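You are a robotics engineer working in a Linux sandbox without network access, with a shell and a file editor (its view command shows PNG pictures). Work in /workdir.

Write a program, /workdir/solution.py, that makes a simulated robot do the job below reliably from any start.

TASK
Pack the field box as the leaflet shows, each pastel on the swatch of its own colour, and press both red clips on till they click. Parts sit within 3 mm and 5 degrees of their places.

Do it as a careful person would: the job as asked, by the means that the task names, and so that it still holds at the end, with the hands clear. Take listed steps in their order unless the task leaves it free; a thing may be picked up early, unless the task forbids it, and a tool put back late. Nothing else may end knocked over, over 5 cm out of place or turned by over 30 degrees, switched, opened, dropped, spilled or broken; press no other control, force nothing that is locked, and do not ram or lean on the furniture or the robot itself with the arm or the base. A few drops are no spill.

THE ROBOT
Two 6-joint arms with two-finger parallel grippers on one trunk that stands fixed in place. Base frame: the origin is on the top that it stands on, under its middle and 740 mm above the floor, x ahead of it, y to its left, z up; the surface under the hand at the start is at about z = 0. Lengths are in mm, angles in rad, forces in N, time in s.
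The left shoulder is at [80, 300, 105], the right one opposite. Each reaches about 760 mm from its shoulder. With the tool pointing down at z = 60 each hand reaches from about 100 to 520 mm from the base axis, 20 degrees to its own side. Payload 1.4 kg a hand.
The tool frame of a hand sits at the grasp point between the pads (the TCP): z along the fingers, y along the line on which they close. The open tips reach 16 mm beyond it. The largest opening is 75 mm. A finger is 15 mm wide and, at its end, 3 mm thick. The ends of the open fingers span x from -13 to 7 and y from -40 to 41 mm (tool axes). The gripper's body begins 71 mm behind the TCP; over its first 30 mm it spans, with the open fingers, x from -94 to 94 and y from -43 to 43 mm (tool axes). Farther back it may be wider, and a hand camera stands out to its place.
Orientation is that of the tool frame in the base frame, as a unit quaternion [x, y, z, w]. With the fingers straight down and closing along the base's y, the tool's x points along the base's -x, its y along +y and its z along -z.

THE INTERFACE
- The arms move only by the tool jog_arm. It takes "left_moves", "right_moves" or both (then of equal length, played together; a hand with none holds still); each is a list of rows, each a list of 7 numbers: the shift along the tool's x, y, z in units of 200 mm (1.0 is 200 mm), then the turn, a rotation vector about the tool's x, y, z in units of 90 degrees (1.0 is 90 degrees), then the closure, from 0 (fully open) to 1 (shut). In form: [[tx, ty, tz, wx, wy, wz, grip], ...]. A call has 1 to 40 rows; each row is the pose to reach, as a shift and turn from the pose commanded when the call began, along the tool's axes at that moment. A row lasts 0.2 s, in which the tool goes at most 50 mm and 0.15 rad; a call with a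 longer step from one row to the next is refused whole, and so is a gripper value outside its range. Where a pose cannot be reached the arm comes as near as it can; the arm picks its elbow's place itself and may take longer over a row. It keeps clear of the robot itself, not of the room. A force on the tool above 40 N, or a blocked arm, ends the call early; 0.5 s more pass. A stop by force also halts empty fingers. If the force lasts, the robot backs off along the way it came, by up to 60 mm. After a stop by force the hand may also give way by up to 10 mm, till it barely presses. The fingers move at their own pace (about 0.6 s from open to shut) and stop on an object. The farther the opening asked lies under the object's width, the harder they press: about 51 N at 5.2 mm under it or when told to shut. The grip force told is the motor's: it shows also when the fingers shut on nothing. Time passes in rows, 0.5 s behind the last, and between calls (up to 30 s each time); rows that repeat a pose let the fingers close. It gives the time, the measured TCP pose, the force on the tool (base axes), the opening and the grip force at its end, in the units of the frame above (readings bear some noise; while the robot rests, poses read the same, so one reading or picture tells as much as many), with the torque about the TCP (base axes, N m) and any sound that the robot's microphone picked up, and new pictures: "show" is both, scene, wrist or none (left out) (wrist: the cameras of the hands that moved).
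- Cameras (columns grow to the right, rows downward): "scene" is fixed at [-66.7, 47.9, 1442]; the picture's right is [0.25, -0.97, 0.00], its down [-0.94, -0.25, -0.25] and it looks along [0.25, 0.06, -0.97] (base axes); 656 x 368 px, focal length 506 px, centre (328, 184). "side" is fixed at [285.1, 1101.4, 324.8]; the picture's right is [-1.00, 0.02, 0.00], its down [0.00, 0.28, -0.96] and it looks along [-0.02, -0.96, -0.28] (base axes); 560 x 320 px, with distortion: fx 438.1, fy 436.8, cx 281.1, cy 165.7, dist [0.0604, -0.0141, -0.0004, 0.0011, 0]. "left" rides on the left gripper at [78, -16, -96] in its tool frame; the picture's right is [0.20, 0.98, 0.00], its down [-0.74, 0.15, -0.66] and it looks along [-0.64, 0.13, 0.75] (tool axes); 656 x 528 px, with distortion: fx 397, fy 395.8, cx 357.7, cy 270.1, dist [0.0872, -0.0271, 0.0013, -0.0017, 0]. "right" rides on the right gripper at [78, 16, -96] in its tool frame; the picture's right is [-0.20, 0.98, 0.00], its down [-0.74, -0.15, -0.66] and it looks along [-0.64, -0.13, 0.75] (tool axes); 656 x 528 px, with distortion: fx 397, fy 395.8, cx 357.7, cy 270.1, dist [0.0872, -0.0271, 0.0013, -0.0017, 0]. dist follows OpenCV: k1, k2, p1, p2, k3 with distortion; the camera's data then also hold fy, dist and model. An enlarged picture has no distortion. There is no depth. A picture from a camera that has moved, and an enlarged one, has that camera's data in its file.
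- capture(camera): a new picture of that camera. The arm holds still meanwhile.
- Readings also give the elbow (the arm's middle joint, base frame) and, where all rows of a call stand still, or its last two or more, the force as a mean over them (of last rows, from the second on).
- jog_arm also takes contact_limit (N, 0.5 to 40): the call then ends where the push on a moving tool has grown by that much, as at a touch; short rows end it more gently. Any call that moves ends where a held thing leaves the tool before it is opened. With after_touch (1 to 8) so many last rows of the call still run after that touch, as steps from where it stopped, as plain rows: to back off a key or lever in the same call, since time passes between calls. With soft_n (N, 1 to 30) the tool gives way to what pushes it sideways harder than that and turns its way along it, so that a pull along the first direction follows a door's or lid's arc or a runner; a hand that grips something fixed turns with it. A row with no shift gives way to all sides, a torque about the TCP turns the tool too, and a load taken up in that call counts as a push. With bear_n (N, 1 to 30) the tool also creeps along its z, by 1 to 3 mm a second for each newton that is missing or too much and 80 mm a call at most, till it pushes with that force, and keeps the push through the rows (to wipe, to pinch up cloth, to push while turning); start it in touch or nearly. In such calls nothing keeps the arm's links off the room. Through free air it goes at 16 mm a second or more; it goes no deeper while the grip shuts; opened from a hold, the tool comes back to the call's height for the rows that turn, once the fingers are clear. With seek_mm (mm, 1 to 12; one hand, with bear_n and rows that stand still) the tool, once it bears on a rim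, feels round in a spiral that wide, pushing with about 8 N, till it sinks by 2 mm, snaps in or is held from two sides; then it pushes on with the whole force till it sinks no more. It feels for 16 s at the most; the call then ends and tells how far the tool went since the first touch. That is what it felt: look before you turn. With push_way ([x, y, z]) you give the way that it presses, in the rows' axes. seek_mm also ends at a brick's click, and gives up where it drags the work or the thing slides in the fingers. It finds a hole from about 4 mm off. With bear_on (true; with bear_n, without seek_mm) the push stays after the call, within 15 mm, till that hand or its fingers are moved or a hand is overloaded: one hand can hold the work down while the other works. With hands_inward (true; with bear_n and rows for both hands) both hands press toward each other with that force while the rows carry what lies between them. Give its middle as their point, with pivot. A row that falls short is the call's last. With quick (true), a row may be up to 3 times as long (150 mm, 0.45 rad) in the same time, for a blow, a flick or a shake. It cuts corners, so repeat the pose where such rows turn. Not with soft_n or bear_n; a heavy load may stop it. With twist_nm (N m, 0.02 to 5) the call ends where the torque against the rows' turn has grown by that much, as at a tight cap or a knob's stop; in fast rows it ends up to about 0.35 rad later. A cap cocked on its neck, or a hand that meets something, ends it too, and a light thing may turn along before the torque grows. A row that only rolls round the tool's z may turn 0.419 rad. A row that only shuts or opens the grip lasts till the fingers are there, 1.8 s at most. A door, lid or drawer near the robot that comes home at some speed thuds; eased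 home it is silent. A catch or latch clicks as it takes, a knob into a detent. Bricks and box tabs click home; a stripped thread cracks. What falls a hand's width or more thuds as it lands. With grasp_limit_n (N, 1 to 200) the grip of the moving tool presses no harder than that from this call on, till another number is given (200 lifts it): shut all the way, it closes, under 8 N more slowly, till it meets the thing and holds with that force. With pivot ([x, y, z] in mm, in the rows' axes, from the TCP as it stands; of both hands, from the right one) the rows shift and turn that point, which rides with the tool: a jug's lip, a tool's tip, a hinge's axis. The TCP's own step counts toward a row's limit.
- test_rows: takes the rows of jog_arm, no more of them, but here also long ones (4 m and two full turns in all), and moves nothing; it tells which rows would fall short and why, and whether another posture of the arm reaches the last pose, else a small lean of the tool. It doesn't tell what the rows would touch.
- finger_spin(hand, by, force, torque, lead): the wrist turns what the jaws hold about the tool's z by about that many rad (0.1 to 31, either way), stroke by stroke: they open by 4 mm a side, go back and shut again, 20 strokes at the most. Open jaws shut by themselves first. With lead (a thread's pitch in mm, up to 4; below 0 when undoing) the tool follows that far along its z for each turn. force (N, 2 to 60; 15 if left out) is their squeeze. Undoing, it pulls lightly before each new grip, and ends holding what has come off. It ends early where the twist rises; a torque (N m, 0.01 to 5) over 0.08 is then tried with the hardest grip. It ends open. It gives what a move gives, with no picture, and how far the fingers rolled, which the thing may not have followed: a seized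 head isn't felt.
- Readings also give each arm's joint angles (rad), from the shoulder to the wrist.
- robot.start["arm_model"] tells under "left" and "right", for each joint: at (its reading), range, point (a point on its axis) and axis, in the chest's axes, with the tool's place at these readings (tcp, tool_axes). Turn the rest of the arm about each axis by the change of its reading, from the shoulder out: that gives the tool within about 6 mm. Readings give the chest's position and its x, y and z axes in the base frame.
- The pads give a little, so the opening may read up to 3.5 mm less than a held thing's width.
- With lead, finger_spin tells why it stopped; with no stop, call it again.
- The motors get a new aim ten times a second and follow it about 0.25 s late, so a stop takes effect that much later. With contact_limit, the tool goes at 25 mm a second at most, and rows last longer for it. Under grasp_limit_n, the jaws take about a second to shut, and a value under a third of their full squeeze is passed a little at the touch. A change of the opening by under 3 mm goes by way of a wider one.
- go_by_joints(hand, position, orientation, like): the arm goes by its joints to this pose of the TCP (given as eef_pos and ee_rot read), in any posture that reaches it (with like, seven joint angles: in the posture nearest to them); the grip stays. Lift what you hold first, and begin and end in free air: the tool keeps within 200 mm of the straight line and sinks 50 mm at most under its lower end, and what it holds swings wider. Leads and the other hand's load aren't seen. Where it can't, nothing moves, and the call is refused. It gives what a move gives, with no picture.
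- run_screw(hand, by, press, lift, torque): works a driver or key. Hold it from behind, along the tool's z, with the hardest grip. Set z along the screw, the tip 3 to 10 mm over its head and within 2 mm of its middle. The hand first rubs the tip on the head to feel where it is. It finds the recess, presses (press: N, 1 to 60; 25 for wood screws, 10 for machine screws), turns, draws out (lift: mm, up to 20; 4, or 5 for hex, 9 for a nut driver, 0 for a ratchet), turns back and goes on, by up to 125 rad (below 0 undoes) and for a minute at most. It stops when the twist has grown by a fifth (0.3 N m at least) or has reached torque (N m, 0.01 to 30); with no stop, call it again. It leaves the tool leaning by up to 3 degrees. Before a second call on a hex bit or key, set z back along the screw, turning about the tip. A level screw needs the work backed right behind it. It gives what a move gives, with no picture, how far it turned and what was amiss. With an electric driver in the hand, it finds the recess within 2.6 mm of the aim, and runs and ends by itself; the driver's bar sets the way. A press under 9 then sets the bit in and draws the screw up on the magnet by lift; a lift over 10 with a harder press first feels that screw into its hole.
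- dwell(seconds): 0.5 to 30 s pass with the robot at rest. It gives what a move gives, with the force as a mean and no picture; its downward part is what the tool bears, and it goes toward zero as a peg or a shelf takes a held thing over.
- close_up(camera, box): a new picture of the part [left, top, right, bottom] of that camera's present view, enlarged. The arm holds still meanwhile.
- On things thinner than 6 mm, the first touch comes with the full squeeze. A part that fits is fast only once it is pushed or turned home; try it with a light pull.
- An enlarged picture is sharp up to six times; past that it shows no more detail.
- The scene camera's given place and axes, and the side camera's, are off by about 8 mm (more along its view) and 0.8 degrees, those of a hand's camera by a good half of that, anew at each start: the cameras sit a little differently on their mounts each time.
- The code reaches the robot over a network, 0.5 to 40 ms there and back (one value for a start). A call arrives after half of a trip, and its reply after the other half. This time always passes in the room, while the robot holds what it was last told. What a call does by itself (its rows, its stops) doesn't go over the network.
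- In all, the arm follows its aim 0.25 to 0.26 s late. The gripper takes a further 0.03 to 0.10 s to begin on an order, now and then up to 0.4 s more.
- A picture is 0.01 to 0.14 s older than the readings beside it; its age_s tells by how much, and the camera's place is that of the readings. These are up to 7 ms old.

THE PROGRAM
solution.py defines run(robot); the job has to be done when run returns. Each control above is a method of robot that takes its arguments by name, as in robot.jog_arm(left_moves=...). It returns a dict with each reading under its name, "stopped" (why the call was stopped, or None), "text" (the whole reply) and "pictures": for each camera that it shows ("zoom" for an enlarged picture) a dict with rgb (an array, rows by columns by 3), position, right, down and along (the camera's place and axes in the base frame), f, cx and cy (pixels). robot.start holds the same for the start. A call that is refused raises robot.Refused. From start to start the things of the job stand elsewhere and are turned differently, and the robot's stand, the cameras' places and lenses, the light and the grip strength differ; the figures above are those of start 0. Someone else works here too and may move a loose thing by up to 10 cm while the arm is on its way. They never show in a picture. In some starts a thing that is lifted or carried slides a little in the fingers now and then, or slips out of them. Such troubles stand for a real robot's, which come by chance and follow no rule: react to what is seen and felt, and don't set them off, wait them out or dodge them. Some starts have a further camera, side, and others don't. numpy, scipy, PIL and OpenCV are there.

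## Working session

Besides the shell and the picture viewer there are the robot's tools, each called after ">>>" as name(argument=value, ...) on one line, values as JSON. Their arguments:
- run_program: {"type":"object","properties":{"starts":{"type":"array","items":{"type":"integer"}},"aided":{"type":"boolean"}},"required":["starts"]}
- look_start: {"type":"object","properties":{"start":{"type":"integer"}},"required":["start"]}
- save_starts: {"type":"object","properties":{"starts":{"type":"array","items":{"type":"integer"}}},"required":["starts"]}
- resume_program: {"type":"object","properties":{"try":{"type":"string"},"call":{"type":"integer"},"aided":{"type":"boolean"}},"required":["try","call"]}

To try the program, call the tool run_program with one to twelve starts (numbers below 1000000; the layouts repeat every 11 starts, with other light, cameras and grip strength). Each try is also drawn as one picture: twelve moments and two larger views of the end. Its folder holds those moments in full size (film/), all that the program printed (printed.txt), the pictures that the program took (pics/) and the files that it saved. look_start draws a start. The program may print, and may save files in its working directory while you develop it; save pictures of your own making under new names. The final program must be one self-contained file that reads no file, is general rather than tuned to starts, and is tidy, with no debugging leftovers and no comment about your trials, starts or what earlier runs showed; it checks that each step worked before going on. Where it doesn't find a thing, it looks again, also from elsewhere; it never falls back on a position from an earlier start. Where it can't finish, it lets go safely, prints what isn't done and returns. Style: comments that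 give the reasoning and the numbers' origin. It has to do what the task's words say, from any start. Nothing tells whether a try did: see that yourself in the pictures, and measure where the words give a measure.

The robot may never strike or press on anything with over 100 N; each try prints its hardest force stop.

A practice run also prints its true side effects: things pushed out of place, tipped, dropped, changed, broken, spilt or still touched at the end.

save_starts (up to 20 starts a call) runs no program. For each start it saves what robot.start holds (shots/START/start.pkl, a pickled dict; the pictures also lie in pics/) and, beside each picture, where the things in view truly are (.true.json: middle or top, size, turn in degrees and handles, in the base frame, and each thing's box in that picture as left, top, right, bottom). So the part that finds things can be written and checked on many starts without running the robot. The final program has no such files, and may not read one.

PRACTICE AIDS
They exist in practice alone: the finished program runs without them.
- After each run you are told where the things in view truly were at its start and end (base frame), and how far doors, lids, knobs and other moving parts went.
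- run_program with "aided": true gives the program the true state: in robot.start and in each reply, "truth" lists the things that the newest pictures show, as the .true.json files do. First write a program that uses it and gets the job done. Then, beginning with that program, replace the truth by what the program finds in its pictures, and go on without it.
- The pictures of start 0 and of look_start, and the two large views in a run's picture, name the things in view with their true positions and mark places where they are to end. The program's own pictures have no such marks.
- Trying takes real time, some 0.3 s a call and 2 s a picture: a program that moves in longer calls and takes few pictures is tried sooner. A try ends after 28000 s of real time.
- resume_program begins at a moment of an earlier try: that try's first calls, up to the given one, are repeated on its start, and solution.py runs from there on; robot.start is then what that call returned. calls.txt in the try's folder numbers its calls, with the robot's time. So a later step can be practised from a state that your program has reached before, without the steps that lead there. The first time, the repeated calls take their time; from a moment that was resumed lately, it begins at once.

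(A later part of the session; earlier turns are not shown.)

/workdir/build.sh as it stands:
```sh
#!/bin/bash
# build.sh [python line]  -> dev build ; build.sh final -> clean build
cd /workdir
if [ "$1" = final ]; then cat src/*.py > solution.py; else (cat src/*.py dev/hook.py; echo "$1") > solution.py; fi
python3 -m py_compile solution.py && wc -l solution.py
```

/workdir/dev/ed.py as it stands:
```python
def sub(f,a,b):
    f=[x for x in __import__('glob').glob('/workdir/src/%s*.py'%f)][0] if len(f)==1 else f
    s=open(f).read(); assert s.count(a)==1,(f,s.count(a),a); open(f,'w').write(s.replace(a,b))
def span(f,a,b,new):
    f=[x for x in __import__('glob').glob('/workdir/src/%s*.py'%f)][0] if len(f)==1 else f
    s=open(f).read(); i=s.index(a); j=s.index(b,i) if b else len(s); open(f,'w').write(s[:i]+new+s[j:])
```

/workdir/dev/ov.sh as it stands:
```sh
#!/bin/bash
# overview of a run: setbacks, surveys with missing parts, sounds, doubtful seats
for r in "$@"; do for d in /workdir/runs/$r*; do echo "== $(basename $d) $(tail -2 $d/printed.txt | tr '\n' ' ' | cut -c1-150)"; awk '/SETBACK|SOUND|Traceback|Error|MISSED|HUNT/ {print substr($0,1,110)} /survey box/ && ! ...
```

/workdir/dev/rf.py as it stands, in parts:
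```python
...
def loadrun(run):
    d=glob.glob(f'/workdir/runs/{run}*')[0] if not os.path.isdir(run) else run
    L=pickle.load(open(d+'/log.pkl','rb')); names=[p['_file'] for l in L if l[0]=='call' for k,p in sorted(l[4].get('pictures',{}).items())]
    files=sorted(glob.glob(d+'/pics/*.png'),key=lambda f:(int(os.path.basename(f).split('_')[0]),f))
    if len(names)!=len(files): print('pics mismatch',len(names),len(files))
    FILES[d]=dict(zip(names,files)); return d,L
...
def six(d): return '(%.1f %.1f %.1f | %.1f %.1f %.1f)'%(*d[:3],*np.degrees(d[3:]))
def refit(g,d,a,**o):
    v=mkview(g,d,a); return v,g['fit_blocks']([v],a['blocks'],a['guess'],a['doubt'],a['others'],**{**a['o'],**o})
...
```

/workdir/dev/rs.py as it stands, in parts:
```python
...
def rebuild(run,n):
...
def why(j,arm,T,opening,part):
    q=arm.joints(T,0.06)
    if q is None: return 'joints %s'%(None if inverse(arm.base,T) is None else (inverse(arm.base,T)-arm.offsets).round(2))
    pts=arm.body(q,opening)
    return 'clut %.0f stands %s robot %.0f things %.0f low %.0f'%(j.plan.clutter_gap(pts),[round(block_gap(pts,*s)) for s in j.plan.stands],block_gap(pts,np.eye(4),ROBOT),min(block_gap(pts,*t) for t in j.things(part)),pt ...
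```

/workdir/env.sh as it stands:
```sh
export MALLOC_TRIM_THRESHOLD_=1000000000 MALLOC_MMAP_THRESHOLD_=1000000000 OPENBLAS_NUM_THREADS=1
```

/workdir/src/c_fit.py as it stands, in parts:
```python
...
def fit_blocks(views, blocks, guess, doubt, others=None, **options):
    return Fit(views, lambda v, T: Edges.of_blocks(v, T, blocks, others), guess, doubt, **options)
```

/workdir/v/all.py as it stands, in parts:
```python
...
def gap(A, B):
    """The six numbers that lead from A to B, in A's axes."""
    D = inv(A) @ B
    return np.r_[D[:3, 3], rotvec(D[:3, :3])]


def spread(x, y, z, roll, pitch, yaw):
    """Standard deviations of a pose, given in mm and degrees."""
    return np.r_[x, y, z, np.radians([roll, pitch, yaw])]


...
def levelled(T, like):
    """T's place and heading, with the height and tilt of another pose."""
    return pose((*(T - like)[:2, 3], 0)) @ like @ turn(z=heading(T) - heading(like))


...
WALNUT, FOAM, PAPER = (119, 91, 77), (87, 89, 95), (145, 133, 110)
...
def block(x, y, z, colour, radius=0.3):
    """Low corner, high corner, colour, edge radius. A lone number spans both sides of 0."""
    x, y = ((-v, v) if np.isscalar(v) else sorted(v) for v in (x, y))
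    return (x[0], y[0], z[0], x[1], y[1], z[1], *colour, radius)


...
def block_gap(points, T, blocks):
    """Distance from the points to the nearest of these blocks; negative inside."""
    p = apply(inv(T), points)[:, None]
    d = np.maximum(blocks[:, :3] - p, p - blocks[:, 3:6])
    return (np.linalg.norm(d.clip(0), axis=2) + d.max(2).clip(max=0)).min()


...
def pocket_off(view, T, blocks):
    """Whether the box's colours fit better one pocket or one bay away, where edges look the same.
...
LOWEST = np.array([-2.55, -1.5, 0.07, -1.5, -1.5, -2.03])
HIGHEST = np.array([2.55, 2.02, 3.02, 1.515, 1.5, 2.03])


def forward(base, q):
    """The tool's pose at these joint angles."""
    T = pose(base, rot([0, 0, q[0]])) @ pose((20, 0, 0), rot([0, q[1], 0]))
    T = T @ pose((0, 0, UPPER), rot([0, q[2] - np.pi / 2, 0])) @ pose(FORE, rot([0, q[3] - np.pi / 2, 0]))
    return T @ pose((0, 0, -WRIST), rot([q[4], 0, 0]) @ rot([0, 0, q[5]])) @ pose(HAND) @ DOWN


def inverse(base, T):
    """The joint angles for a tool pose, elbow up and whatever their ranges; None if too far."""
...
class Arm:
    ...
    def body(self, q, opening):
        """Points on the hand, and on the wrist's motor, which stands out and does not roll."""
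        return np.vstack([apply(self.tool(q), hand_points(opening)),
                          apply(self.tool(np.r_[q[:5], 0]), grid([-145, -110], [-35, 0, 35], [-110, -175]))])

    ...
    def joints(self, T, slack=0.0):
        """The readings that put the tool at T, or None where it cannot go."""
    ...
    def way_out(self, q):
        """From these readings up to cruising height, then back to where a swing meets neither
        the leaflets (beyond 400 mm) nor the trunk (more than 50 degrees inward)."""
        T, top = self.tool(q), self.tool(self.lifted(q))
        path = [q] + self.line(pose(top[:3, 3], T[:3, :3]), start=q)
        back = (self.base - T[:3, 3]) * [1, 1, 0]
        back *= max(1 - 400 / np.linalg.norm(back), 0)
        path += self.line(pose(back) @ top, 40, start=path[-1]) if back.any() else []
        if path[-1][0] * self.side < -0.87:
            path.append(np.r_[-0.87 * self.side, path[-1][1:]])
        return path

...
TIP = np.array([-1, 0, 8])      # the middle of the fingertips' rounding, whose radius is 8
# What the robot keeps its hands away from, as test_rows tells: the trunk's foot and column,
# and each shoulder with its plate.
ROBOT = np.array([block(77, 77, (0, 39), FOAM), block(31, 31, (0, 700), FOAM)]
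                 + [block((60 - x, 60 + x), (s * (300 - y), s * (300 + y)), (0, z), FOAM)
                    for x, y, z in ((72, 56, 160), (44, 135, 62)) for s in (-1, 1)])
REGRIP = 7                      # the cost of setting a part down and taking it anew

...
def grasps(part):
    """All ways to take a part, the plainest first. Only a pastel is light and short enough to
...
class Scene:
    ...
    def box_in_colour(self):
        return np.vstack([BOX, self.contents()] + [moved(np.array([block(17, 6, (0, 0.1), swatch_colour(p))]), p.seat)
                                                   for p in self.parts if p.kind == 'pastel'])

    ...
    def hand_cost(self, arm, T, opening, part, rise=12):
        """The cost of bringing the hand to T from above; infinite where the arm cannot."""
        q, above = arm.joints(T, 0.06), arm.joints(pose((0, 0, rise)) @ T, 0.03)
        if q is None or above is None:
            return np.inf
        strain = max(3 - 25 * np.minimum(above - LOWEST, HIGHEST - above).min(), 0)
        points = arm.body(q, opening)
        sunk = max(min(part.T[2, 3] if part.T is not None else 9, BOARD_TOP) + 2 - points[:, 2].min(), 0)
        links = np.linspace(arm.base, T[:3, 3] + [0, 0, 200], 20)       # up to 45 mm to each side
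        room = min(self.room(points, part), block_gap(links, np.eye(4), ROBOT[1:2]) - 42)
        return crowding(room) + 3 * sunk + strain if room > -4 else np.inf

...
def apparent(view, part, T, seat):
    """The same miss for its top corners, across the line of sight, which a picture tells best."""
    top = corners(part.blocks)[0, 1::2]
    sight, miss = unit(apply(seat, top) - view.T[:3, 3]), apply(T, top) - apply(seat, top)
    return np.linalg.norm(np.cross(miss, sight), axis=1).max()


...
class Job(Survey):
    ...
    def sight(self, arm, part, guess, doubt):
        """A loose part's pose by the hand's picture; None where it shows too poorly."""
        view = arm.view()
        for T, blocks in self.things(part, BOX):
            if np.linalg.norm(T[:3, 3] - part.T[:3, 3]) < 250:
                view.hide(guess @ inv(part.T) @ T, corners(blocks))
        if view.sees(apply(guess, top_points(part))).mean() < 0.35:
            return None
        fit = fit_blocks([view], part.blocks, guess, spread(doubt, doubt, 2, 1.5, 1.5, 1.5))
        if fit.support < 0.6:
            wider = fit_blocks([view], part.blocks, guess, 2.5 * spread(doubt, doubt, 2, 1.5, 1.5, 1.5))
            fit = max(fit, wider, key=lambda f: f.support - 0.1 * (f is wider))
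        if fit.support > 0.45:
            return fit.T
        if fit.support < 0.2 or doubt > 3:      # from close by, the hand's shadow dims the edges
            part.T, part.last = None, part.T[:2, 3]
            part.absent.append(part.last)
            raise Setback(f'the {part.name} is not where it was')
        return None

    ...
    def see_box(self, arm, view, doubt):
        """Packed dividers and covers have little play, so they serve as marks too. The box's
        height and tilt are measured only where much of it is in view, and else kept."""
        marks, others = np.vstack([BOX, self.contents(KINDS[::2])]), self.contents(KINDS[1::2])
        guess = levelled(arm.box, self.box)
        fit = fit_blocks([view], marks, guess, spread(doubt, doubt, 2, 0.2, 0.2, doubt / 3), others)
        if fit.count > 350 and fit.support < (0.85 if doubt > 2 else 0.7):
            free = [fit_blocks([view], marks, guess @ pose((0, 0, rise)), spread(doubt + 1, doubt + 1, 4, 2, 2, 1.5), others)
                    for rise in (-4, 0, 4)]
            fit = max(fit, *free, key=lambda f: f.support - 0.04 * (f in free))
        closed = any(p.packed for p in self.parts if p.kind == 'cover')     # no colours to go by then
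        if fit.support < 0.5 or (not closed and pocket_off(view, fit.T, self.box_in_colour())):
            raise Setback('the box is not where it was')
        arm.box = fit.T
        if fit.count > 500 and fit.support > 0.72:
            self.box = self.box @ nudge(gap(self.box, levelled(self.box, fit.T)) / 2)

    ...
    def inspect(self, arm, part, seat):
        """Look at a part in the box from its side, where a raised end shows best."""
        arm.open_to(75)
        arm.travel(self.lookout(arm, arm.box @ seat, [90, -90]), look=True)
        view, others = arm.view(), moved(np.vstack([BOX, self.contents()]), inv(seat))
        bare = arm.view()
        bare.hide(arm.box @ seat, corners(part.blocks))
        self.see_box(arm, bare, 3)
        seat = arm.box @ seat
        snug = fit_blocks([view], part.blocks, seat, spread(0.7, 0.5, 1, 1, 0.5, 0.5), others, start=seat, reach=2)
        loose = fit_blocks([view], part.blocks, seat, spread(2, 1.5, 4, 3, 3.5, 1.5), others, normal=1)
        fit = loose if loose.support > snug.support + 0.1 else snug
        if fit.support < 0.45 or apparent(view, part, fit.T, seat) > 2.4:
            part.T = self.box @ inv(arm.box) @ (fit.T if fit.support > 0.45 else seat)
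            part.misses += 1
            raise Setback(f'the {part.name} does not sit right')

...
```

```bash
cd /workdir/dev; . ../env.sh; cat > e81.py <<'E'
from ed import *
sub('f','''# What the robot keeps its hands away from, as test_rows tells: the trunk's foot and column,
# and each shoulder with its plate.
ROBOT = np.array([block(77, 77, (0, 39), FOAM), block(31, 31, (0, 700), FOAM)]
                 + [block((60 - x, 60 + x), (s * (300 - y), s * (300 + y)), (0, z), FOAM)
                    for x, y, z in ((72, 56, 160), (44, 135, 62)) for s in (-1, 1)])
''','')
sub('e','''HIGHEST = np.array([2.55, 2.02, 3.02, 1.515, 1.5, 2.03])
''','''HIGHEST = np.array([2.55, 2.02, 3.02, 1.515, 1.5, 2.03])
FOLDED = [-0.57, 2.02, 1.45, 0]     # the middle joints for a hand midway between shoulder and trunk
# What the robot keeps its hands away from, as test_rows tells: the trunk's column and foot,
# and each shoulder with its plate.
COLUMN = np.array([block(31, 31, (0, 700), FOAM)])
ROBOT = np.array([*COLUMN, block(77, 77, (0, 39), FOAM)]
                 + [block((60 - x, 60 + x), (s * (300 - y), s * (300 + y)), (0, z), FOAM)
                    for x, y, z in ((72, 56, 160), (44, 135, 62)) for s in (-1, 1)])
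''')
sub('f','ROBOT[1:2]','COLUMN')
sub('e','''        if path[-1][0] * self.side < -0.87:
            path.append(np.r_[-0.87 * self.side, path[-1][1:]])
''','''        q, safe = path[-1], -0.87 * self.side
        if q[0] * self.side < -0.87:
            # The robot's own check lets the wrist brush the column, so pass that folded up.
            rooms = [block_gap(self.body(np.r_[swing, q[1:]], 75), np.eye(4), COLUMN) for swing in np.linspace(q[0], safe, 12)]
            if min(rooms) < min(rooms[0] - 3, 15):
                path.append(np.r_[q[0], FOLDED, q[5]])
            path.append(np.r_[safe, path[-1][1:]])
''')
sub('h','''            wider = fit_blocks([view], part.blocks, guess, 2.5 * spread(doubt, doubt, 2, 1.5, 1.5, 1.5))
''','''            tilt = 0.75 * doubt
            wider = fit_blocks([view], part.blocks, guess, spread(2.5 * doubt, 2.5 * doubt, doubt, tilt, tilt, 3.75))
''')
sub('h','''        if fit.count > 350 and fit.support < (0.85''','''        if fit.support < 0.7:       # the search may have been led off by a shadow's edge
            fit = max(fit, fit_blocks([view], marks, guess, slack, others, start=guess, reach=2), key=lambda f: f.support)
        if fit.count > 350 and fit.support < (0.85''')
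sub('h','''        guess = levelled(arm.box, self.box)
        fit = fit_blocks([view], marks, guess, spread(doubt, doubt, 2, 0.2, 0.2, doubt / 3), others)
''','''        guess, slack = levelled(arm.box, self.box), spread(doubt, doubt, 2, 0.2, 0.2, doubt / 3)
        fit = fit_blocks([view], marks, guess, slack, others)
''')
sub('h','''        closed = any(p.packed for p in self.parts if p.kind == 'cover')     # no colours to go by then
        if fit.support < 0.5 or (not closed and pocket_off(view, fit.T, self.box_in_colour())):
''','''        # Covers leave no colours to go by; after two setbacks the box has just been found twice.
        checked = self.setbacks < 2 and not any(p.packed for p in self.parts if p.kind == 'cover')
        if fit.support < 0.5 or (checked and pocket_off(view, fit.T, self.box_in_colour())):
''')
E
PYTHONPATH=. python3 e81.py; grep -n "def block_gap" -A12 ../src/*.py; sed -n 150,254p ../src/c_fit.py
```

```text
../src/b_kit.py:127:def block_gap(points, T, blocks):
../src/b_kit.py-128-    """Distance from the points to the nearest of these blocks; negative inside."""
../src/b_kit.py-129-    p = apply(inv(T), points)[:, None]
../src/b_kit.py-130-    d = np.maximum(blocks[:, :3] - p, p - blocks[:, 3:6])
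../src/b_kit.py-131-    return (np.linalg.norm(d.clip(0), axis=2) + d.max(2).clip(max=0)).min()
../src/b_kit.py-132-
../src/b_kit.py-133-
../src/b_kit.py-134-# The outline of a finger as its camera sees it, from the root over the tip and back along the
../src/b_kit.py-135-# fin: tool x, distance outward from the pad, tool z.
../src/b_kit.py-136-FINGER = np.array([
../src/b_kit.py-137-    (7, 25, -53), (7, 7.9, -13.3), (7, 2.6, 14), (3.1, 2.4, 15.8), (-0.3, 0, 16), (-3.3, 0, 15.3),
../src/b_kit.py-138-    (-6.6, 0, 13.5), (-11.2, 0, 7.1), (-16.1, 0, 2.6), (-20.7, 0.35, -3.3), (-25.6, 0.55, -9),
../src/b_kit.py-139-    (-32, 1.2, -13.6), (-36, 1.3, -20), (-40.7, 1.65, -26), (-46.4, 2, -31.8)])
        self.at = view.project(points)
        tangent = unit(view.project(points + 0.1 * self.along @ R.T) - self.at)
        self.normal = tangent[:, ::-1] * [-1, 1]
        rate = ((view.project(points + 0.1 * self.outward @ R.T) - self.at) * self.normal).sum(1)
        self.normal *= np.sign(rate)[:, None]
        self.scale = abs(rate) * 10                                     # pixels per mm
        n = int(2 * reach * np.median(self.scale)) + 2
        self.offsets = np.arange(-n, n + 1) / 2                         # half-pixel steps
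        line = self.at[:, None] + np.arange(-n - 5, n + 6)[:, None] / 2 * self.normal[:, None]
        seen = sum(view.colours(line + a * tangent[:, None]) for a in (-1.5, 0, 1.5)) / 3
        step = seen[:, 7:-3] - seen[:, 3:-7]
        known = ~np.isnan(self.outer[:, 0])
        self.strength = np.empty(step.shape[:2], np.float32)
        # Between two known colours the step must go the right way; against an unknown
        # background, the inner side must have the part's colour and the outer rather not.
        change = (self.outer - self.inner)[known]
        full = np.linalg.norm(change, axis=1, keepdims=True).clip(40, 110) * 0.3
        self.strength[known] = (step[known] * unit(change)[:, None]).sum(2).clip(0) / full
        like = likeness(seen[~known], self.inner[~known, None])
        self.strength[~known] = (np.linalg.norm(step[~known], axis=2) / 18
                                 * like[:, :-10] * (1 - 0.5 * like[:, 10:]))
        inside = sample(view.valid, line, cv2.INTER_NEAREST)
        self.strength *= inside[:, :-10] * inside[:, 10:]

    def match(self, T, reach):
        """The plane through the camera and the best edge near each point, and a weight."""
        self.scan(T, reach)
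        s, index = self.strength, np.arange(len(self.at))
        peak = (s[:, 1:-1] >= s[:, :-2]) & (s[:, 1:-1] > s[:, 2:])
        near = np.exp(-(self.offsets[1:-1] / (reach * self.scale[:, None] + 1)) ** 2)
        merit = peak * s[:, 1:-1].clip(max=1.5) * near
        k = merit.argmax(1) + 1
        before, best, after = s[index, k - 1], s[index, k], s[index, k + 1]
        offset = self.offsets[k] + ((before - after) / (before - 2 * best + after - 1e-9) / 4).clip(-1, 1)
        rays = self.view.rays(self.at + offset[:, None] * self.normal)
        self.planes = unit(np.cross(rays, self.along @ T[:3, :3].T))
        self.weight = (merit.max(1) > 0) * ((best - 0.2) / 0.6).clip(0, 1)

    def misses(self, T):
        return ((apply(T, self.points) - self.view.T[:3, 3]) * self.planes).sum(1)


class Fit:
    """The pose T of a model that best explains the edges in some views, near a guess.

    `edges` gives the model's Edges for a view and a pose. `doubt` holds the standard deviations
    of the guess in the model's own axes. `support` is the share of the edges that were found
    where they should be; `sure` is the inverse covariance that the views alone give.
    """

    def __init__(self, views, edges, guess, doubt, start=None, reach=4.0, normal=2):
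        self.T = guess if start is None else start
        self.support, self.count, self.sure = 0.0, 0, np.zeros((6, 6))
        for stage, width in enumerate([reach * 0.7 ** k for k in range(9) if reach * 0.7 ** k > 1] + [0.8]):
            if stage % 3 == 0:
                self.sets = [e for e in (edges(v, self.T) for v in views) if len(e.points) > 3]
                if not self.sets:
                    return
                if stage == 0 and start is None:
                    self.T = self.search(doubt, normal)
            for e in self.sets:
                e.match(self.T, width)
            for _ in range(3):
                self.improve(guess, doubt, width / 2)
        found = np.concatenate([e.weight * (abs(e.misses(self.T)) < 0.5 + 0.7 / e.scale) for e in self.sets])
        self.support, self.count = found.mean(), len(found)

    def search(self, doubt, normal):
        """Try all shifts and turns within 2.5 deviations in the plane across one of the model's
        axes: the ground's plane for a part that lies, the pads' plane for one that is held."""
        e = self.sets[0]
        lever = np.r_[1, 1, 1, np.linalg.norm(np.cross(e.points[:, None], np.eye(3)), axis=2).max(0)]
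        ways = [(normal + 1) % 3, (normal + 2) % 3, normal + 3]
        span = 2.5 * (doubt * lever)[ways]
        pitch = max(1.0, span.max() / 9)
        tries = grid(*(np.arange(-(s // pitch), s // pitch + 1) * pitch for s in span)) / lever[ways]
        e.scan(self.T, np.hypot(*span[:2]) + span[2] / 2)
        pick = slice(None, None, len(e.points) // 300 + 1)
        width = int(pitch * np.median(e.scale)) * 2 + 1
        merit = cv2.blur(cv2.dilate(e.strength[pick].clip(max=1), np.ones((1, width))), (width, 1))
        rates = np.c_[e.outward, np.cross(e.points, e.outward)][:, ways] * e.scale[:, None] * 2
        columns = (tries @ rates[pick].T + len(e.offsets) / 2).astype(int).clip(0, len(e.offsets) - 1)
        score = merit[np.arange(len(merit)), columns].mean(1)
        step = np.zeros(6)
        step[ways] = tries[(score - 0.004 * ((tries / doubt[ways]) ** 2).sum(1)).argmax()]
        return self.T @ nudge(step)

    def improve(self, guess, doubt, tolerance):
        """One robust Gauss-Newton step. A point counts as good to 0.7 mm, although it is found
        far more finely, because neighbours share the model's errors."""
        self.sure, pull = np.zeros((6, 6)), np.zeros(6)
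        for e in self.sets:
            miss, normals = e.misses(self.T), e.planes @ self.T[:3, :3]
            J = np.c_[normals, np.cross(e.points, normals)]
            weight = e.weight / (1 + (miss / tolerance) ** 2) / 0.7 ** 2
            self.sure += J.T @ (J * weight[:, None])
            pull -= J.T @ (weight * miss)
        pull += gap(self.T, guess) / doubt ** 2
        self.T = self.T @ nudge(np.linalg.solve(self.sure + np.diag(doubt ** -2.0), pull))


def fit_blocks(views, blocks, guess, doubt, others=None, **options):
    return Fit(views, lambda v, T: Edges.of_blocks(v, T, blocks, others), guess, doubt, **options)
```

```bash
cd /workdir/dev; . ../env.sh; cat > t81.py <<'E'
from rs import *
import sys
from multiprocessing import Pool
def one(d):
    d,L=loadrun(d); out=[]; F=[l for l in L if l[0]=='fit']
    for k,l in enumerate(F):
        a=l[3]
        if l[2].startswith('see_box') and abs(a['doubt'][2]-2)<1e-6 and a['support']<.7:
            v,f=refit(g,d,a,start=a['guess'],reach=2)
            if f.support>a['support']+.02: out.append('%s %d box %.2f->%.2f was %s now %s'%(d[-11:],l[1],a['support'],f.support,six(gap(a['guess'],a['out'])),six(gap(a['guess'],f.T))))
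        if l[2].startswith('sight') and abs(a['doubt'][2]-5)<1e-6 and a['doubt'][0]<7:
            b=dict(a,doubt=spread(6.25,6.25,2.5,1.875,1.875,3.75)); v,f=refit(g,d,b); p=F[k-1][3]
            out.append('%s %d sight first %.2f wide %.2f %s new %.2f %s'%(d[-11:],l[1],p['support'],a['support'],six(gap(a['guess'],a['out'])),f.support,six(gap(a['guess'],f.T))))
    return out
with Pool(4) as P:
    for o in P.map(one,sorted(glob.glob('/workdir/runs/031*'))):
        for x in o: print(x)
E
nproc; time python3 t81.py
```

```text
2
031_start46 119 sight first 0.08 wide 0.00 (0.0 0.0 0.0 | -0.0 -0.0 0.0) new 0.00 (0.0 0.0 0.0 | -0.0 -0.0 0.0)
031_start56 330 box 0.55->0.69 was (4.7 0.2 -0.6 | -0.0 0.5 0.3) now (0.2 0.0 -2.7 | 0.1 -0.0 -0.1)
031_start56 331 box 0.58->0.60 was (0.1 -0.0 -0.8 | -0.0 0.5 -0.1) now (0.1 -0.1 -0.9 | -0.1 0.5 -0.1)
031_start56 334 box 0.54->0.72 was (4.5 -0.0 -0.3 | -0.1 0.4 0.3) now (0.4 0.4 -1.7 | 0.1 -0.3 -0.1)
031_start56 341 box 0.55->0.72 was (4.4 -1.3 -0.7 | -0.1 0.5 0.2) now (0.1 -0.9 -2.1 | 0.1 -0.3 -0.1)
031_start56 358 box 0.55->0.74 was (5.5 0.3 -0.9 | -0.0 0.5 0.3) now (1.2 0.8 -1.9 | 0.1 -0.2 0.0)
031_start57 273 box 0.65->0.75 was (1.0 1.0 -0.1 | -0.1 0.0 0.0) now (0.2 0.3 -1.0 | -0.2 0.4 -0.1)
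031_start58 108 box 0.67->0.70 was (-0.1 -0.3 0.7 | 0.3 -0.4 0.2) now (-0.2 -0.3 0.7 | 0.3 -0.4 0.2)
031_start58 110 box 0.63->0.79 was (1.6 0.5 0.4 | 0.2 -0.3 0.1) now (0.4 0.2 -0.3 | 0.1 0.4 -0.1)
031_start74 62 sight first 0.59 wide 0.92 (-8.9 -2.5 14.2 | -0.3 6.9 0.8) new 0.71 (-2.1 -2.2 4.7 | -1.8 2.3 0.4)
031_start74 196 box 0.70->0.74 was (-0.1 -1.0 -0.2 | -0.1 0.2 0.0) now (-0.3 -0.5 -0.9 | -0.4 0.4 0.2)
real	0m4.861s
user	0m7.061s
sys	0m0.495s
```

```bash
cd /workdir/dev; . ../env.sh; cat > e82.py <<'E'
from ed import *
sub('h','''        if fit.support < 0.45 or apparent(view, part, fit.T, seat) > 2.4:
''','''        limit = 2.4 if self.setbacks < 2 else 3     # the task allows 3 mm; at first, less the camera's error
        if fit.support < 0.45 or apparent(view, part, fit.T, seat) > limit:
''')
E
PYTHONPATH=. python3 e82.py; cd ..; grep -h "left the fingers\|not in the fingers" runs/*/trace.txt | sed 's/^\[[0-9]*\] //' | sort | uniq -c | sort -rn; grep -H "left the fingers" runs/0[23]*/trace.txt | cut -c1-110; cat dev/t78.py; ./build.sh ""
```

```text
      3 SETBACK the brown pastel is not in the fingers as it should be
      2 SETBACK the yellow pastel is not in the fingers as it should be
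      1 SETBACK the purple pastel is not in the fingers as it should be
      1 SETBACK the grey pastel is not in the fingers as it should be
      1 SETBACK the black pastel is not in the fingers as it should be
from rs import *
for d in sorted(glob.glob('/workdir/runs/0[23]*')):
    try: L=pickle.load(open(d+'/log.pkl','rb'))
    except Exception: continue
    for l in L:
        if l[0]=='call' and any(w in l[4].get('text','') for w in ('leant','knock','struck','touch')):
            t=l[4]['text']; print(d[-11:],l[1],[s for s in t.split('\n') if any(w in s for w in ('leant','knock','struck','touch'))])
d,L=loadrun('031_start63'); S=[l for l in L if l[0]=='state'][-1][2]
class R: start=L[0][4]
a=Arm(R,'right'); a.offsets=np.array(S['arms'][1][0]); print(np.degrees(a.offsets))
for n in (180,192,194,197):
    a.take([l for l in L if l[0]=='call' and l[1]==n][0][4]); P=a.body(a.read,25)
    gaps=[block_gap(p[None],np.eye(4),ROBOT[1:2]) for p in P]; k=np.argmin(gaps)
    print(n,a.read,'gap %.1f'%gaps[k],P[k],'tool',apply(inv(a.tool(np.r_[a.read[:5],0])),P[k]))
    if n==180:
        for sw in np.arange(1.2,2.4,.1): print('   %.1f %.1f'%(sw,block_gap(a.body(np.r_[sw,a.read[1:]],25),np.eye(4),ROBOT[1:2])),end='')
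        print()
2053 solution.py
```

```bash
cd /workdir; for d in runs/0[123]*; do [ -f $d/printed.txt ] && grep -H -i "left the\|slip\|has gone\|no longer" $d/printed.txt | cut -c1-170; done | head -40; ls runs | sed 's/_.*//' | uniq -c | tail -15
```

```text
runs/016_start5/printed.txt:trying anew: the right arm was stopped: stopped in row 8 (right hand): the held thing left the tool; the commanded pose is now the measured on
runs/016_start6/printed.txt:trying anew: the left arm was stopped: stopped in row 8 (left hand): the held thing left the tool; the commanded pose is now the measured one
runs/016_start8/printed.txt:trying anew: the left arm was stopped: stopped in row 11 (left hand): the held thing left the tool; the commanded pose is now the measured one
runs/016_start8/printed.txt:trying anew: the right arm was stopped: stopped in row 7 (right hand): the held thing left the tool; the commanded pose is now the measured on
runs/019_start27/printed.txt:trying anew: the left arm was stopped: stopped in row 9 (left hand): the held thing left the tool; the commanded pose is now the measured one
runs/019_start27/printed.txt:trying anew: the right arm was stopped: stopped in row 9 (right hand): the held thing left the tool; the commanded pose is now the measured o
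runs/026_start36/printed.txt:trying anew: the left arm was stopped: stopped in row 9 (left hand): the held thing left the tool; the commanded pose is now the measured one
runs/026_start39/printed.txt:trying anew: the left arm was stopped: stopped in row 9 (left hand): the held thing left the tool; the commanded pose is now the measured one
runs/026_start39/printed.txt:trying anew: the left arm was stopped: stopped in row 9 (left hand): the held thing left the tool; the commanded pose is now the measured one
runs/030_start48/printed.txt:Setback: the right arm was stopped: stopped in row 7 (right hand): the held thing left the tool; the commanded pose is now the measured one
runs/030_start50/printed.txt:Setback: the left arm was stopped: stopped in row 8 (left hand): the held thing left the tool; the commanded pose is now the measured one
runs/030_start50/printed.txt:Setback: the left arm was stopped: stopped in row 8 (left hand): the held thing left the tool; the commanded pose is now the measured one
runs/031_start50/printed.txt:Setback: the left arm was stopped: stopped in row 7 (left hand): the held thing left the tool; the commanded pose is now the measured one
runs/031_start52/printed.txt:Setback: the left arm was stopped: stopped in row 9 (left hand): the held thing left the tool; the commanded pose is now the measured one
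runs/031_start52/printed.txt:Setback: the left arm was stopped: stopped in row 9 (left hand): the held thing left the tool; the commanded pose is now the measured one
runs/031_start52/printed.txt:Setback: the left arm was stopped: stopped in row 9 (left hand): the held thing left the tool; the commanded pose is now the measured one
runs/031_start52/printed.txt:Setback: the left arm was stopped: stopped in row 9 (left hand): the held thing left the tool; the commanded pose is now the measured one
runs/031_start60/printed.txt:Setback: the left arm was stopped: stopped in row 11 (left hand): the held thing left the tool; the commanded pose is now the measured one
      4 015
      6 016
      1 017
      1 018
     11 019
      1 020
      1 021
      1 022
      1 023
      1 024
      1 025
     12 026
      1 029
     12 030
     12 031
```

>>> run_program(starts=[85,96,61,74])

```text
start 85: the program ran to its end; ended at 1033 s after 365 calls; force stops 0; side effects: none; picture: runs/032_start85/film.png
truly, at the start (base frame, mm): field box middle [297.0, 200.0, 28.0], turned -90.0 degrees; chunky pastel middle [413.0, -194.0, 17.0], turned 87.0 degrees; chunky pastel middle [595.0, -106.0, 9.0], turned -109.0 degrees; chunky pastel middle [219.0, -25.0, 17.0], turned -166.0 degrees; chunky pastel middle [471.0, -92.0, 17.0], turned 148.0 degrees; chunky pastel middle [166.0, -121.0, 9.0], turned 15.0 degrees; chunky pastel middle [366.0, -3.0, 17.0], turned -58.0 degrees; chunky pastel middle [459.0, -6.0, 17.0], turned -7.0 degrees; chunky pastel middle [35.0, -149.0, 9.0], turned 170.0 degrees; chunky pastel middle [464.0, -148.0, 17.0], turned -22.0 degrees; chunky pastel middle [302.0, -93.0, 17.0], turned -5.0 degrees; chunky pastel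 middle [140.0, 216.0, 9.0], turned -38.0 degrees; chunky pastel middle [74.0, 75.0, 9.0], turned 168.0 degrees; foam-lined cover middle [228.0, 585.0, 22.0], turned 159.0 degrees; foam-lined cover middle [355.0, 450.0, 22.0], turned 0.0 degrees; foam-lined cover middle [463.0, 450.0, 22.0], turned 0.0 degrees
truly, at the end (base frame, mm): field box middle [297.0, 200.0, 28.0], turned -90.0 degrees; chunky pastel middle [347.0, 291.0, 29.0], turned 89.0 degrees; chunky pastel middle [655.0, -145.0, 9.0], turned -108.0 degrees; chunky pastel middle [280.0, 292.0, 29.0], turned -91.0 degrees; chunky pastel middle [248.0, 291.0, 29.0], turned 89.0 degrees; chunky pastel middle [347.0, 199.0, 29.0], turned 89.0 degrees; chunky pastel middle [314.0, 199.0, 29.0], turned -91.0 degrees; chunky pastel middle [280.0, 199.0, 29.0], turned -90.0 degrees; chunky pastel middle [248.0, 199.0, 29.0], turned 89.0 degrees; chunky pastel middle [346.0, 107.0, 29.0], turned -91.0 degrees; chunky pastel middle [314.0, 107.0, 29.0], turned -91.0 degrees; chunky pastel middle [281.0, 109.0, 29.0], turned -90.0 degrees; chunky pastel middle [248.0, 109.0, 29.0], turned 90.0 degrees; foam-lined cover middle [228.0, 585.0, 22.0], turned 159.0 degrees; foam-lined cover middle [355.0, 450.0, 22.0], turned 0.0 degrees; foam-lined cover middle [463.0, 450.0, 22.0], turned 0.0 degrees
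Setback: the orange pastel is not where it was
Setback: no arm gets at the orange pastel
Setback: no arm gets at the orange pastel
Setback: no arm gets at the orange pastel
Setback: no arm gets at the orange pastel
Setback: no arm gets at the orange pastel
Setback: no arm gets at the orange pastel
Setback: no arm gets at the orange pastel
Not packed: orange pastel, cover 1, cover 2, cover 3, clip 1, clip 2
calls 365 real 912 cpu 252

start 96: the program ran to its end; ended at 1246 s after 458 calls; force stops 0; side effects: none; picture: runs/032_start96/film.png
truly, at the start (base frame, mm): field box middle [297.0, 200.0, 28.0], turned -90.0 degrees; chunky pastel middle [413.0, -194.0, 17.0], turned 87.0 degrees; chunky pastel middle [595.0, -106.0, 9.0], turned -109.0 degrees; chunky pastel middle [219.0, -25.0, 17.0], turned -166.0 degrees; chunky pastel middle [471.0, -92.0, 17.0], turned 148.0 degrees; chunky pastel middle [166.0, -121.0, 9.0], turned 15.0 degrees; chunky pastel middle [366.0, -3.0, 17.0], turned -58.0 degrees; chunky pastel middle [459.0, -6.0, 17.0], turned -7.0 degrees; chunky pastel middle [35.0, -149.0, 9.0], turned 170.0 degrees; chunky pastel middle [464.0, -148.0, 17.0], turned -22.0 degrees; chunky pastel middle [302.0, -93.0, 17.0], turned -5.0 degrees; chunky pastel middle [140.0, 216.0, 9.0], turned -38.0 degrees; chunky pastel middle [74.0, 75.0, 9.0], turned 168.0 degrees; foam-lined cover middle [228.0, 585.0, 22.0], turned 159.0 degrees; foam-lined cover middle [355.0, 450.0, 22.0], turned 0.0 degrees; foam-lined cover middle [463.0, 450.0, 22.0], turned 0.0 degrees
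truly, at the end (base frame, mm): field box middle [297.0, 200.0, 28.0], turned -90.0 degrees; chunky pastel middle [347.0, 291.0, 29.0], turned 89.0 degrees; chunky pastel middle [281.0, 291.0, 29.0], turned -89.0 degrees; chunky pastel middle [247.0, 292.0, 29.0], turned 89.0 degrees; chunky pastel middle [281.0, 200.0, 29.0], turned -90.0 degrees; chunky pastel middle [346.0, 107.0, 29.0], turned -90.0 degrees; chunky pastel middle [313.0, 107.0, 29.0], turned -90.0 degrees; chunky pastel middle [280.0, 107.0, 29.0], turned -90.0 degrees; chunky pastel middle [248.0, 108.0, 29.0], turned 89.0 degrees; foam-lined cover middle [296.0, 293.0, 51.0], turned -90.0 degrees; foam-lined cover middle [297.0, 107.0, 51.0], turned -90.0 degrees; foam-lined cover middle [298.0, 199.0, 51.0], turned 90.0 degrees; divider middle [297.0, 246.0, 32.0], turned 90.0 degrees; divider middle [296.0, 154.0, 32.0], turned 90.0 degrees; spring clip middle [297.0, 154.0, 49.0], turned -90.0 degrees; spring clip middle [297.0, 246.0, 49.0], turned -90.0 degrees
Setback: the pink pastel is not where it was
All is packed, and both clips have clicked.
calls 458 real 1008 cpu 161

start 61: the program ran to its end; ended at 1229 s after 456 calls; force stops 0; side effects: none; picture: runs/032_start61/film.png
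truly, at the start (base frame, mm): field box middle [297.0, 200.0, 28.0], turned -90.0 degrees; chunky pastel middle [383.0, 10.0, 17.0], turned -139.0 degrees; chunky pastel middle [494.0, -4.0, 17.0], turned -84.0 degrees; chunky pastel middle [620.0, -113.0, 9.0], turned -81.0 degrees; chunky pastel middle [452.0, -198.0, 17.0], turned -108.0 degrees; chunky pastel middle [281.0, -14.0, 17.0], turned -109.0 degrees; chunky pastel middle [375.0, -100.0, 17.0], turned 78.0 degrees; chunky pastel middle [281.0, -114.0, 17.0], turned 54.0 degrees; chunky pastel middle [157.0, 106.0, 9.0], turned -122.0 degrees; chunky pastel middle [478.0, 77.0, 17.0], turned -133.0 degrees; chunky pastel middle [126.0, 2.0, 9.0], turned 27.0 degrees; chunky pastel middle [110.0, -128.0, 9.0], turned -143.0 degrees; chunky pastel middle [221.0, -9.0, 17.0], turned 26.0 degrees; foam-lined cover middle [190.0, 473.0, 21.0], turned -78.0 degrees; foam-lined cover middle [355.0, 450.0, 22.0], turned 0.0 degrees; foam-lined cover middle [463.0, 450.0, 22.0], turned 0.0 degrees
truly, at the end (base frame, mm): field box middle [297.0, 200.0, 28.0], turned -90.0 degrees; chunky pastel middle [313.0, 291.0, 29.0], turned -90.0 degrees; chunky pastel middle [281.0, 291.0, 29.0], turned -90.0 degrees; chunky pastel middle [281.0, 200.0, 29.0], turned 90.0 degrees; chunky pastel middle [314.0, 107.0, 29.0], turned -91.0 degrees; chunky pastel middle [281.0, 107.0, 29.0], turned -90.0 degrees; chunky pastel middle [248.0, 109.0, 29.0], turned 90.0 degrees; foam-lined cover middle [296.0, 199.0, 51.0], turned 90.0 degrees; foam-lined cover middle [296.0, 293.0, 51.0], turned -90.0 degrees; foam-lined cover middle [296.0, 107.0, 51.0], turned -90.0 degrees; divider middle [297.0, 246.0, 32.0], turned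 90.0 degrees; divider middle [296.0, 154.0, 32.0], turned 90.0 degrees; spring clip middle [297.0, 154.0, 49.0], turned 90.0 degrees; spring clip middle [297.0, 246.0, 49.0], turned 90.0 degrees; purple duster middle [353.0, -568.0, 19.0]; red duster middle [119.0, -503.0, 14.0]
Setback: the blue pastel is not where it was
Setback: the box is not where it was
Setback: the box is not where it was
All is packed, and both clips have clicked.
calls 456 real 995 cpu 166

start 74: the program ran to its end; ended at 1224 s after 437 calls; force stops 0; side effects: none; picture: runs/032_start74/film.png
truly, at the start (base frame, mm): field box middle [297.0, 200.0, 28.0], turned -90.0 degrees; chunky pastel middle [413.0, -194.0, 17.0], turned 87.0 degrees; chunky pastel middle [595.0, -106.0, 9.0], turned -109.0 degrees; chunky pastel middle [219.0, -25.0, 17.0], turned -166.0 degrees; chunky pastel middle [471.0, -92.0, 17.0], turned 148.0 degrees; chunky pastel middle [166.0, -121.0, 9.0], turned 15.0 degrees; chunky pastel middle [366.0, -3.0, 17.0], turned -58.0 degrees; chunky pastel middle [459.0, -6.0, 17.0], turned -7.0 degrees; chunky pastel middle [35.0, -149.0, 9.0], turned 170.0 degrees; chunky pastel middle [464.0, -148.0, 17.0], turned -22.0 degrees; chunky pastel middle [302.0, -93.0, 17.0], turned -5.0 degrees; chunky pastel middle [140.0, 216.0, 9.0], turned -38.0 degrees; chunky pastel middle [74.0, 75.0, 9.0], turned 168.0 degrees; foam-lined cover middle [228.0, 585.0, 22.0], turned 159.0 degrees; foam-lined cover middle [355.0, 450.0, 22.0], turned 0.0 degrees; foam-lined cover middle [463.0, 450.0, 22.0], turned 0.0 degrees
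truly, at the end (base frame, mm): field box middle [297.0, 200.0, 28.0], turned -90.0 degrees; chunky pastel middle [346.0, 292.0, 29.0], turned 90.0 degrees; chunky pastel middle [314.0, 291.0, 29.0], turned -91.0 degrees; chunky pastel middle [248.0, 291.0, 29.0], turned 89.0 degrees; chunky pastel middle [347.0, 201.0, 29.0], turned -90.0 degrees; chunky pastel middle [280.0, 199.0, 29.0], turned -90.0 degrees; chunky pastel middle [347.0, 108.0, 29.0], turned 90.0 degrees; chunky pastel middle [313.0, 107.0, 29.0], turned -90.0 degrees; chunky pastel middle [281.0, 108.0, 29.0], turned -90.0 degrees; chunky pastel middle [247.0, 109.0, 29.0], turned 90.0 degrees; foam-lined cover middle [296.0, 291.0, 51.0], turned -90.0 degrees; foam-lined cover middle [296.0, 200.0, 51.0], turned 90.0 degrees; foam-lined cover middle [297.0, 107.0, 51.0], turned -90.0 degrees; divider middle [297.0, 246.0, 32.0], turned 90.0 degrees; divider middle [296.0, 154.0, 32.0], turned 90.0 degrees; spring clip middle [297.0, 246.0, 49.0], turned 90.0 degrees
All is packed, and both clips have clicked.
calls 437 real 958 cpu 144
```

```bash
cd /workdir/dev; . ../env.sh; ./ov.sh 032; python3 t78.py 2>&1 | grep -v "^[0-9 \[]* " | grep 032; grep -n "orange" ../runs/032_start85/trace.txt | head -20; cat > t83.py <<'E'
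from rs import *
d,L=loadrun('032_start85')
n=[l[1] for l in L if l[0]=='survey'][-1]
j,by=rebuild('032_start85',n); p=by['orange pastel']; print(p.T.round(2))
a=j.arms[1]; print(np.degrees(a.offsets))
from collections import Counter
C=Counter()
for gr in j.grasps['pastel']:
    T=p.T@gr.reach; q=a.joints(T,.06)
    if q is not None: print(gr.side,gr.pitch,'%.1f'%gr.cost,why(j,a,T,gr.opening,p),q,j.hand_cost(a,T,gr.opening,p))
    else:
        q=inverse(a.base,T); C[(gr.side,gr.pitch,'far' if q is None else str(np.where((q-a.offsets>HIGHEST-.06)|(q-a.offsets<LOWEST+.06))[0]))]+=1
print(C)
E
python3 t83.py | tail -40
```

```text
== 032_start61 All is packed, and both clips have clicked. calls 456 real 995 cpu 166 
[181] SETBACK the blue pastel is not where it was
[228] MISSED green pastel 4.1 8.4
[315] SETBACK the box is not where it was
[325] SETBACK the box is not where it was
== 032_start74 All is packed, and both clips have clicked. calls 437 real 958 cpu 144 
== 032_start85 Not packed: orange pastel, cover 1, cover 2, cover 3, clip 1, clip 2 calls 365 real 912 cpu 252 
[124] SETBACK the orange pastel is not where it was
[134] SETBACK no arm gets at the orange pastel
[142] SETBACK no arm gets at the orange pastel
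[150] SETBACK no arm gets at the orange pastel
[331] SETBACK no arm gets at the orange pastel
[340] SETBACK no arm gets at the orange pastel
[348] SETBACK no arm gets at the orange pastel
[356] SETBACK no arm gets at the orange pastel
== 032_start96 All is packed, and both clips have clicked. calls 458 real 1008 cpu 161 
[78] SETBACK the pink pastel is not where it was
[265] MISSED green pastel 2.5 8.4
[382] SEATED cover 2 2.0
[418] SOUND pop
3:[13] survey box [277.4 167.4  15.4] -90.6 missing ['divider 1', 'divider 2', 'pink pastel', 'red pastel', 'orange pastel', 'yellow pastel', 'purple pastel', 'blue pastel', 'teal pastel', 'green pastel', 'black pastel', 'brown pastel', 'grey pastel', 'white pastel', 'cover 1', 'cover 2', 'cover 3', 'clip 1', 'clip 2']
178:[119] PACK orange pastel
180:[121] CHOOSE orange pastel right at [603. -87.   0.] side 180 pitch -30 cost 11.7 open 34 room 7.5
186:[124] SETBACK the orange pastel is not where it was
190:[134] PACK orange pastel
191:[134] SETBACK no arm gets at the orange pastel
193:[142] PACK orange pastel
194:[142] SETBACK no arm gets at the orange pastel
196:[150] PACK orange pastel
197:[150] SETBACK no arm gets at the orange pastel
515:[331] PACK orange pastel
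516:[331] SETBACK no arm gets at the orange pastel
519:[340] PACK orange pastel
520:[340] SETBACK no arm gets at the orange pastel
522:[348] PACK orange pastel
523:[348] SETBACK no arm gets at the orange pastel
525:[356] PACK orange pastel
526:[356] SETBACK no arm gets at the orange pastel
[[  -0.27    0.96   -0.01  664.87]
 [  -0.96   -0.27    0.03 -124.81]
 [   0.02    0.02    1.      0.3 ]
 [   0.      0.      0.      1.  ]]
[ 2.21  0.8  -0.63 -1.35 -1.46 -1.07]
0 30 12.2 clut -58 stands [-58, 30, 43, -10, 593, -21] robot 439 things 183 low 2 [ 0.09  1.04  0.87  0.75  0.36 -1.95] inf
0 30 14.7 clut -57 stands [-57, 27, 32, -14, 582, -24] robot 442 things 184 low 2 [ 0.11  1.07  0.82  0.77  0.35 -1.97] inf
180 -38 16.0 clut -51 stands [-51, 28, 49, -13, 599, -24] robot 448 things 186 low 1 [0.19 1.08 0.69 0.8  0.44 1.08] inf
180 -30 18.0 clut -19 stands [-19, 33, 39, -8, 589, -18] robot 426 things 176 low 1 [0.23 1.08 0.67 0.82 0.22 0.91] inf
180 -38 18.4 clut -49 stands [-49, 31, 60, -10, 610, -21] robot 444 things 184 low 1 [0.17 1.04 0.77 0.77 0.45 1.1 ] inf
180 -30 18.9 clut -16 stands [-8, 35, 22, -5, 572, -16] robot 412 things 152 low -0 [0.26 1.08 0.68 0.76 0.12 0.73] inf
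180 -38 19.4 clut -35 stands [-35, 38, 40, -2, 590, -13] robot 432 things 175 low 0 [0.21 0.99 0.89 0.6  0.34 0.9 ] inf
180 -30 21.3 clut -17 stands [-17, 38, 33, -2, 583, -13] robot 409 things 152 low 0 [0.24 1.03 0.78 0.72 0.13 0.74] inf
180 -38 21.8 clut -32 stands [-32, 41, 52, 1, 602, -10] robot 429 things 172 low 1 [0.19 0.95 0.95 0.58 0.36 0.92] inf
180 -38 22.1 clut -28 stands [-28, 28, 51, -13, 602, -24] robot 414 things 159 low 4 [0.18 1.06 0.73 0.75 0.34 0.71] inf
180 -38 22.7 clut -19 stands [-19, 48, 33, 7, 583, -3] robot 414 things 154 low -0 [0.23 0.94 1.01 0.47 0.23 0.73] inf
180 -38 25.1 clut -25 stands [-25, 51, 45, 10, 595, 0] robot 410 things 155 low 0 [0.21 0.9  1.07 0.45 0.25 0.75] inf
Counter({(np.int64(0), np.int64(0), 'far'): 59, (np.int64(180), np.int64(0), 'far'): 59, (np.int64(0), np.int64(-10), 'far'): 59, (np.int64(180), np.int64(-10), 'far'): 59, (np.int64(180), np.int64(10), 'far'): 59, (np.int64(0), np.int64(-20), 'far'): 59, (np.int64(180), np.int64(-20), 'far'): 59, (np.int64(180), np.int64(20), 'far'): 59, (np.int64(0), np.int64(-30), 'far'): 59, (np.int64(180), np.int64(30), 'far'): 59, (np.int64(0), np.int64(-38), 'far'): 59, (np.int64(0), np.int64(10), 'far'): 58, (np.int64(180), np.int64(-30), 'far'): 56, (np.int64(0), np.int64(20), 'far'): 53, (np.int64(180), np.int64(-38), 'far'): 52, (np.int64(0), np.int64(30), 'far'): 47, (np.int64(0), np.int64(30), '[5]'): 10, (np.int64(0), np.int64(20), '[5]'): 6, (np.int64(90), np.int64(0), 'far'): 2, (np.int64(270), np.int64(0), 'far'): 2, (np.int64(90), np.int64(-10), 'far'): 2, (np.int64(90), np.int64(10), 'far'): 2, (np.int64(270), np.int64(-10), 'far'): 2, (np.int64(270), np.int64(10), 'far'): 2, (np.int64(90), np.int64(-20), 'far'): 2, (np.int64(90), np.int64(20), 'far'): 2, (np.int64(270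), np.int64(-20), 'far'): 2, (np.int64(270), np.int64(20), 'far'): 2, (np.int64(90), np.int64(-30), 'far'): 2, (np.int64(90), np.int64(30), 'far'): 2, (np.int64(270), np.int64(-30), 'far'): 2, (np.int64(270), np.int64(30), '[5]'): 2, (np.int64(90), np.int64(-38), 'far'): 2, (np.int64(270), np.int64(-38), 'far'): 2, (np.int64(0), np.int64(10), '[5]'): 1})
```

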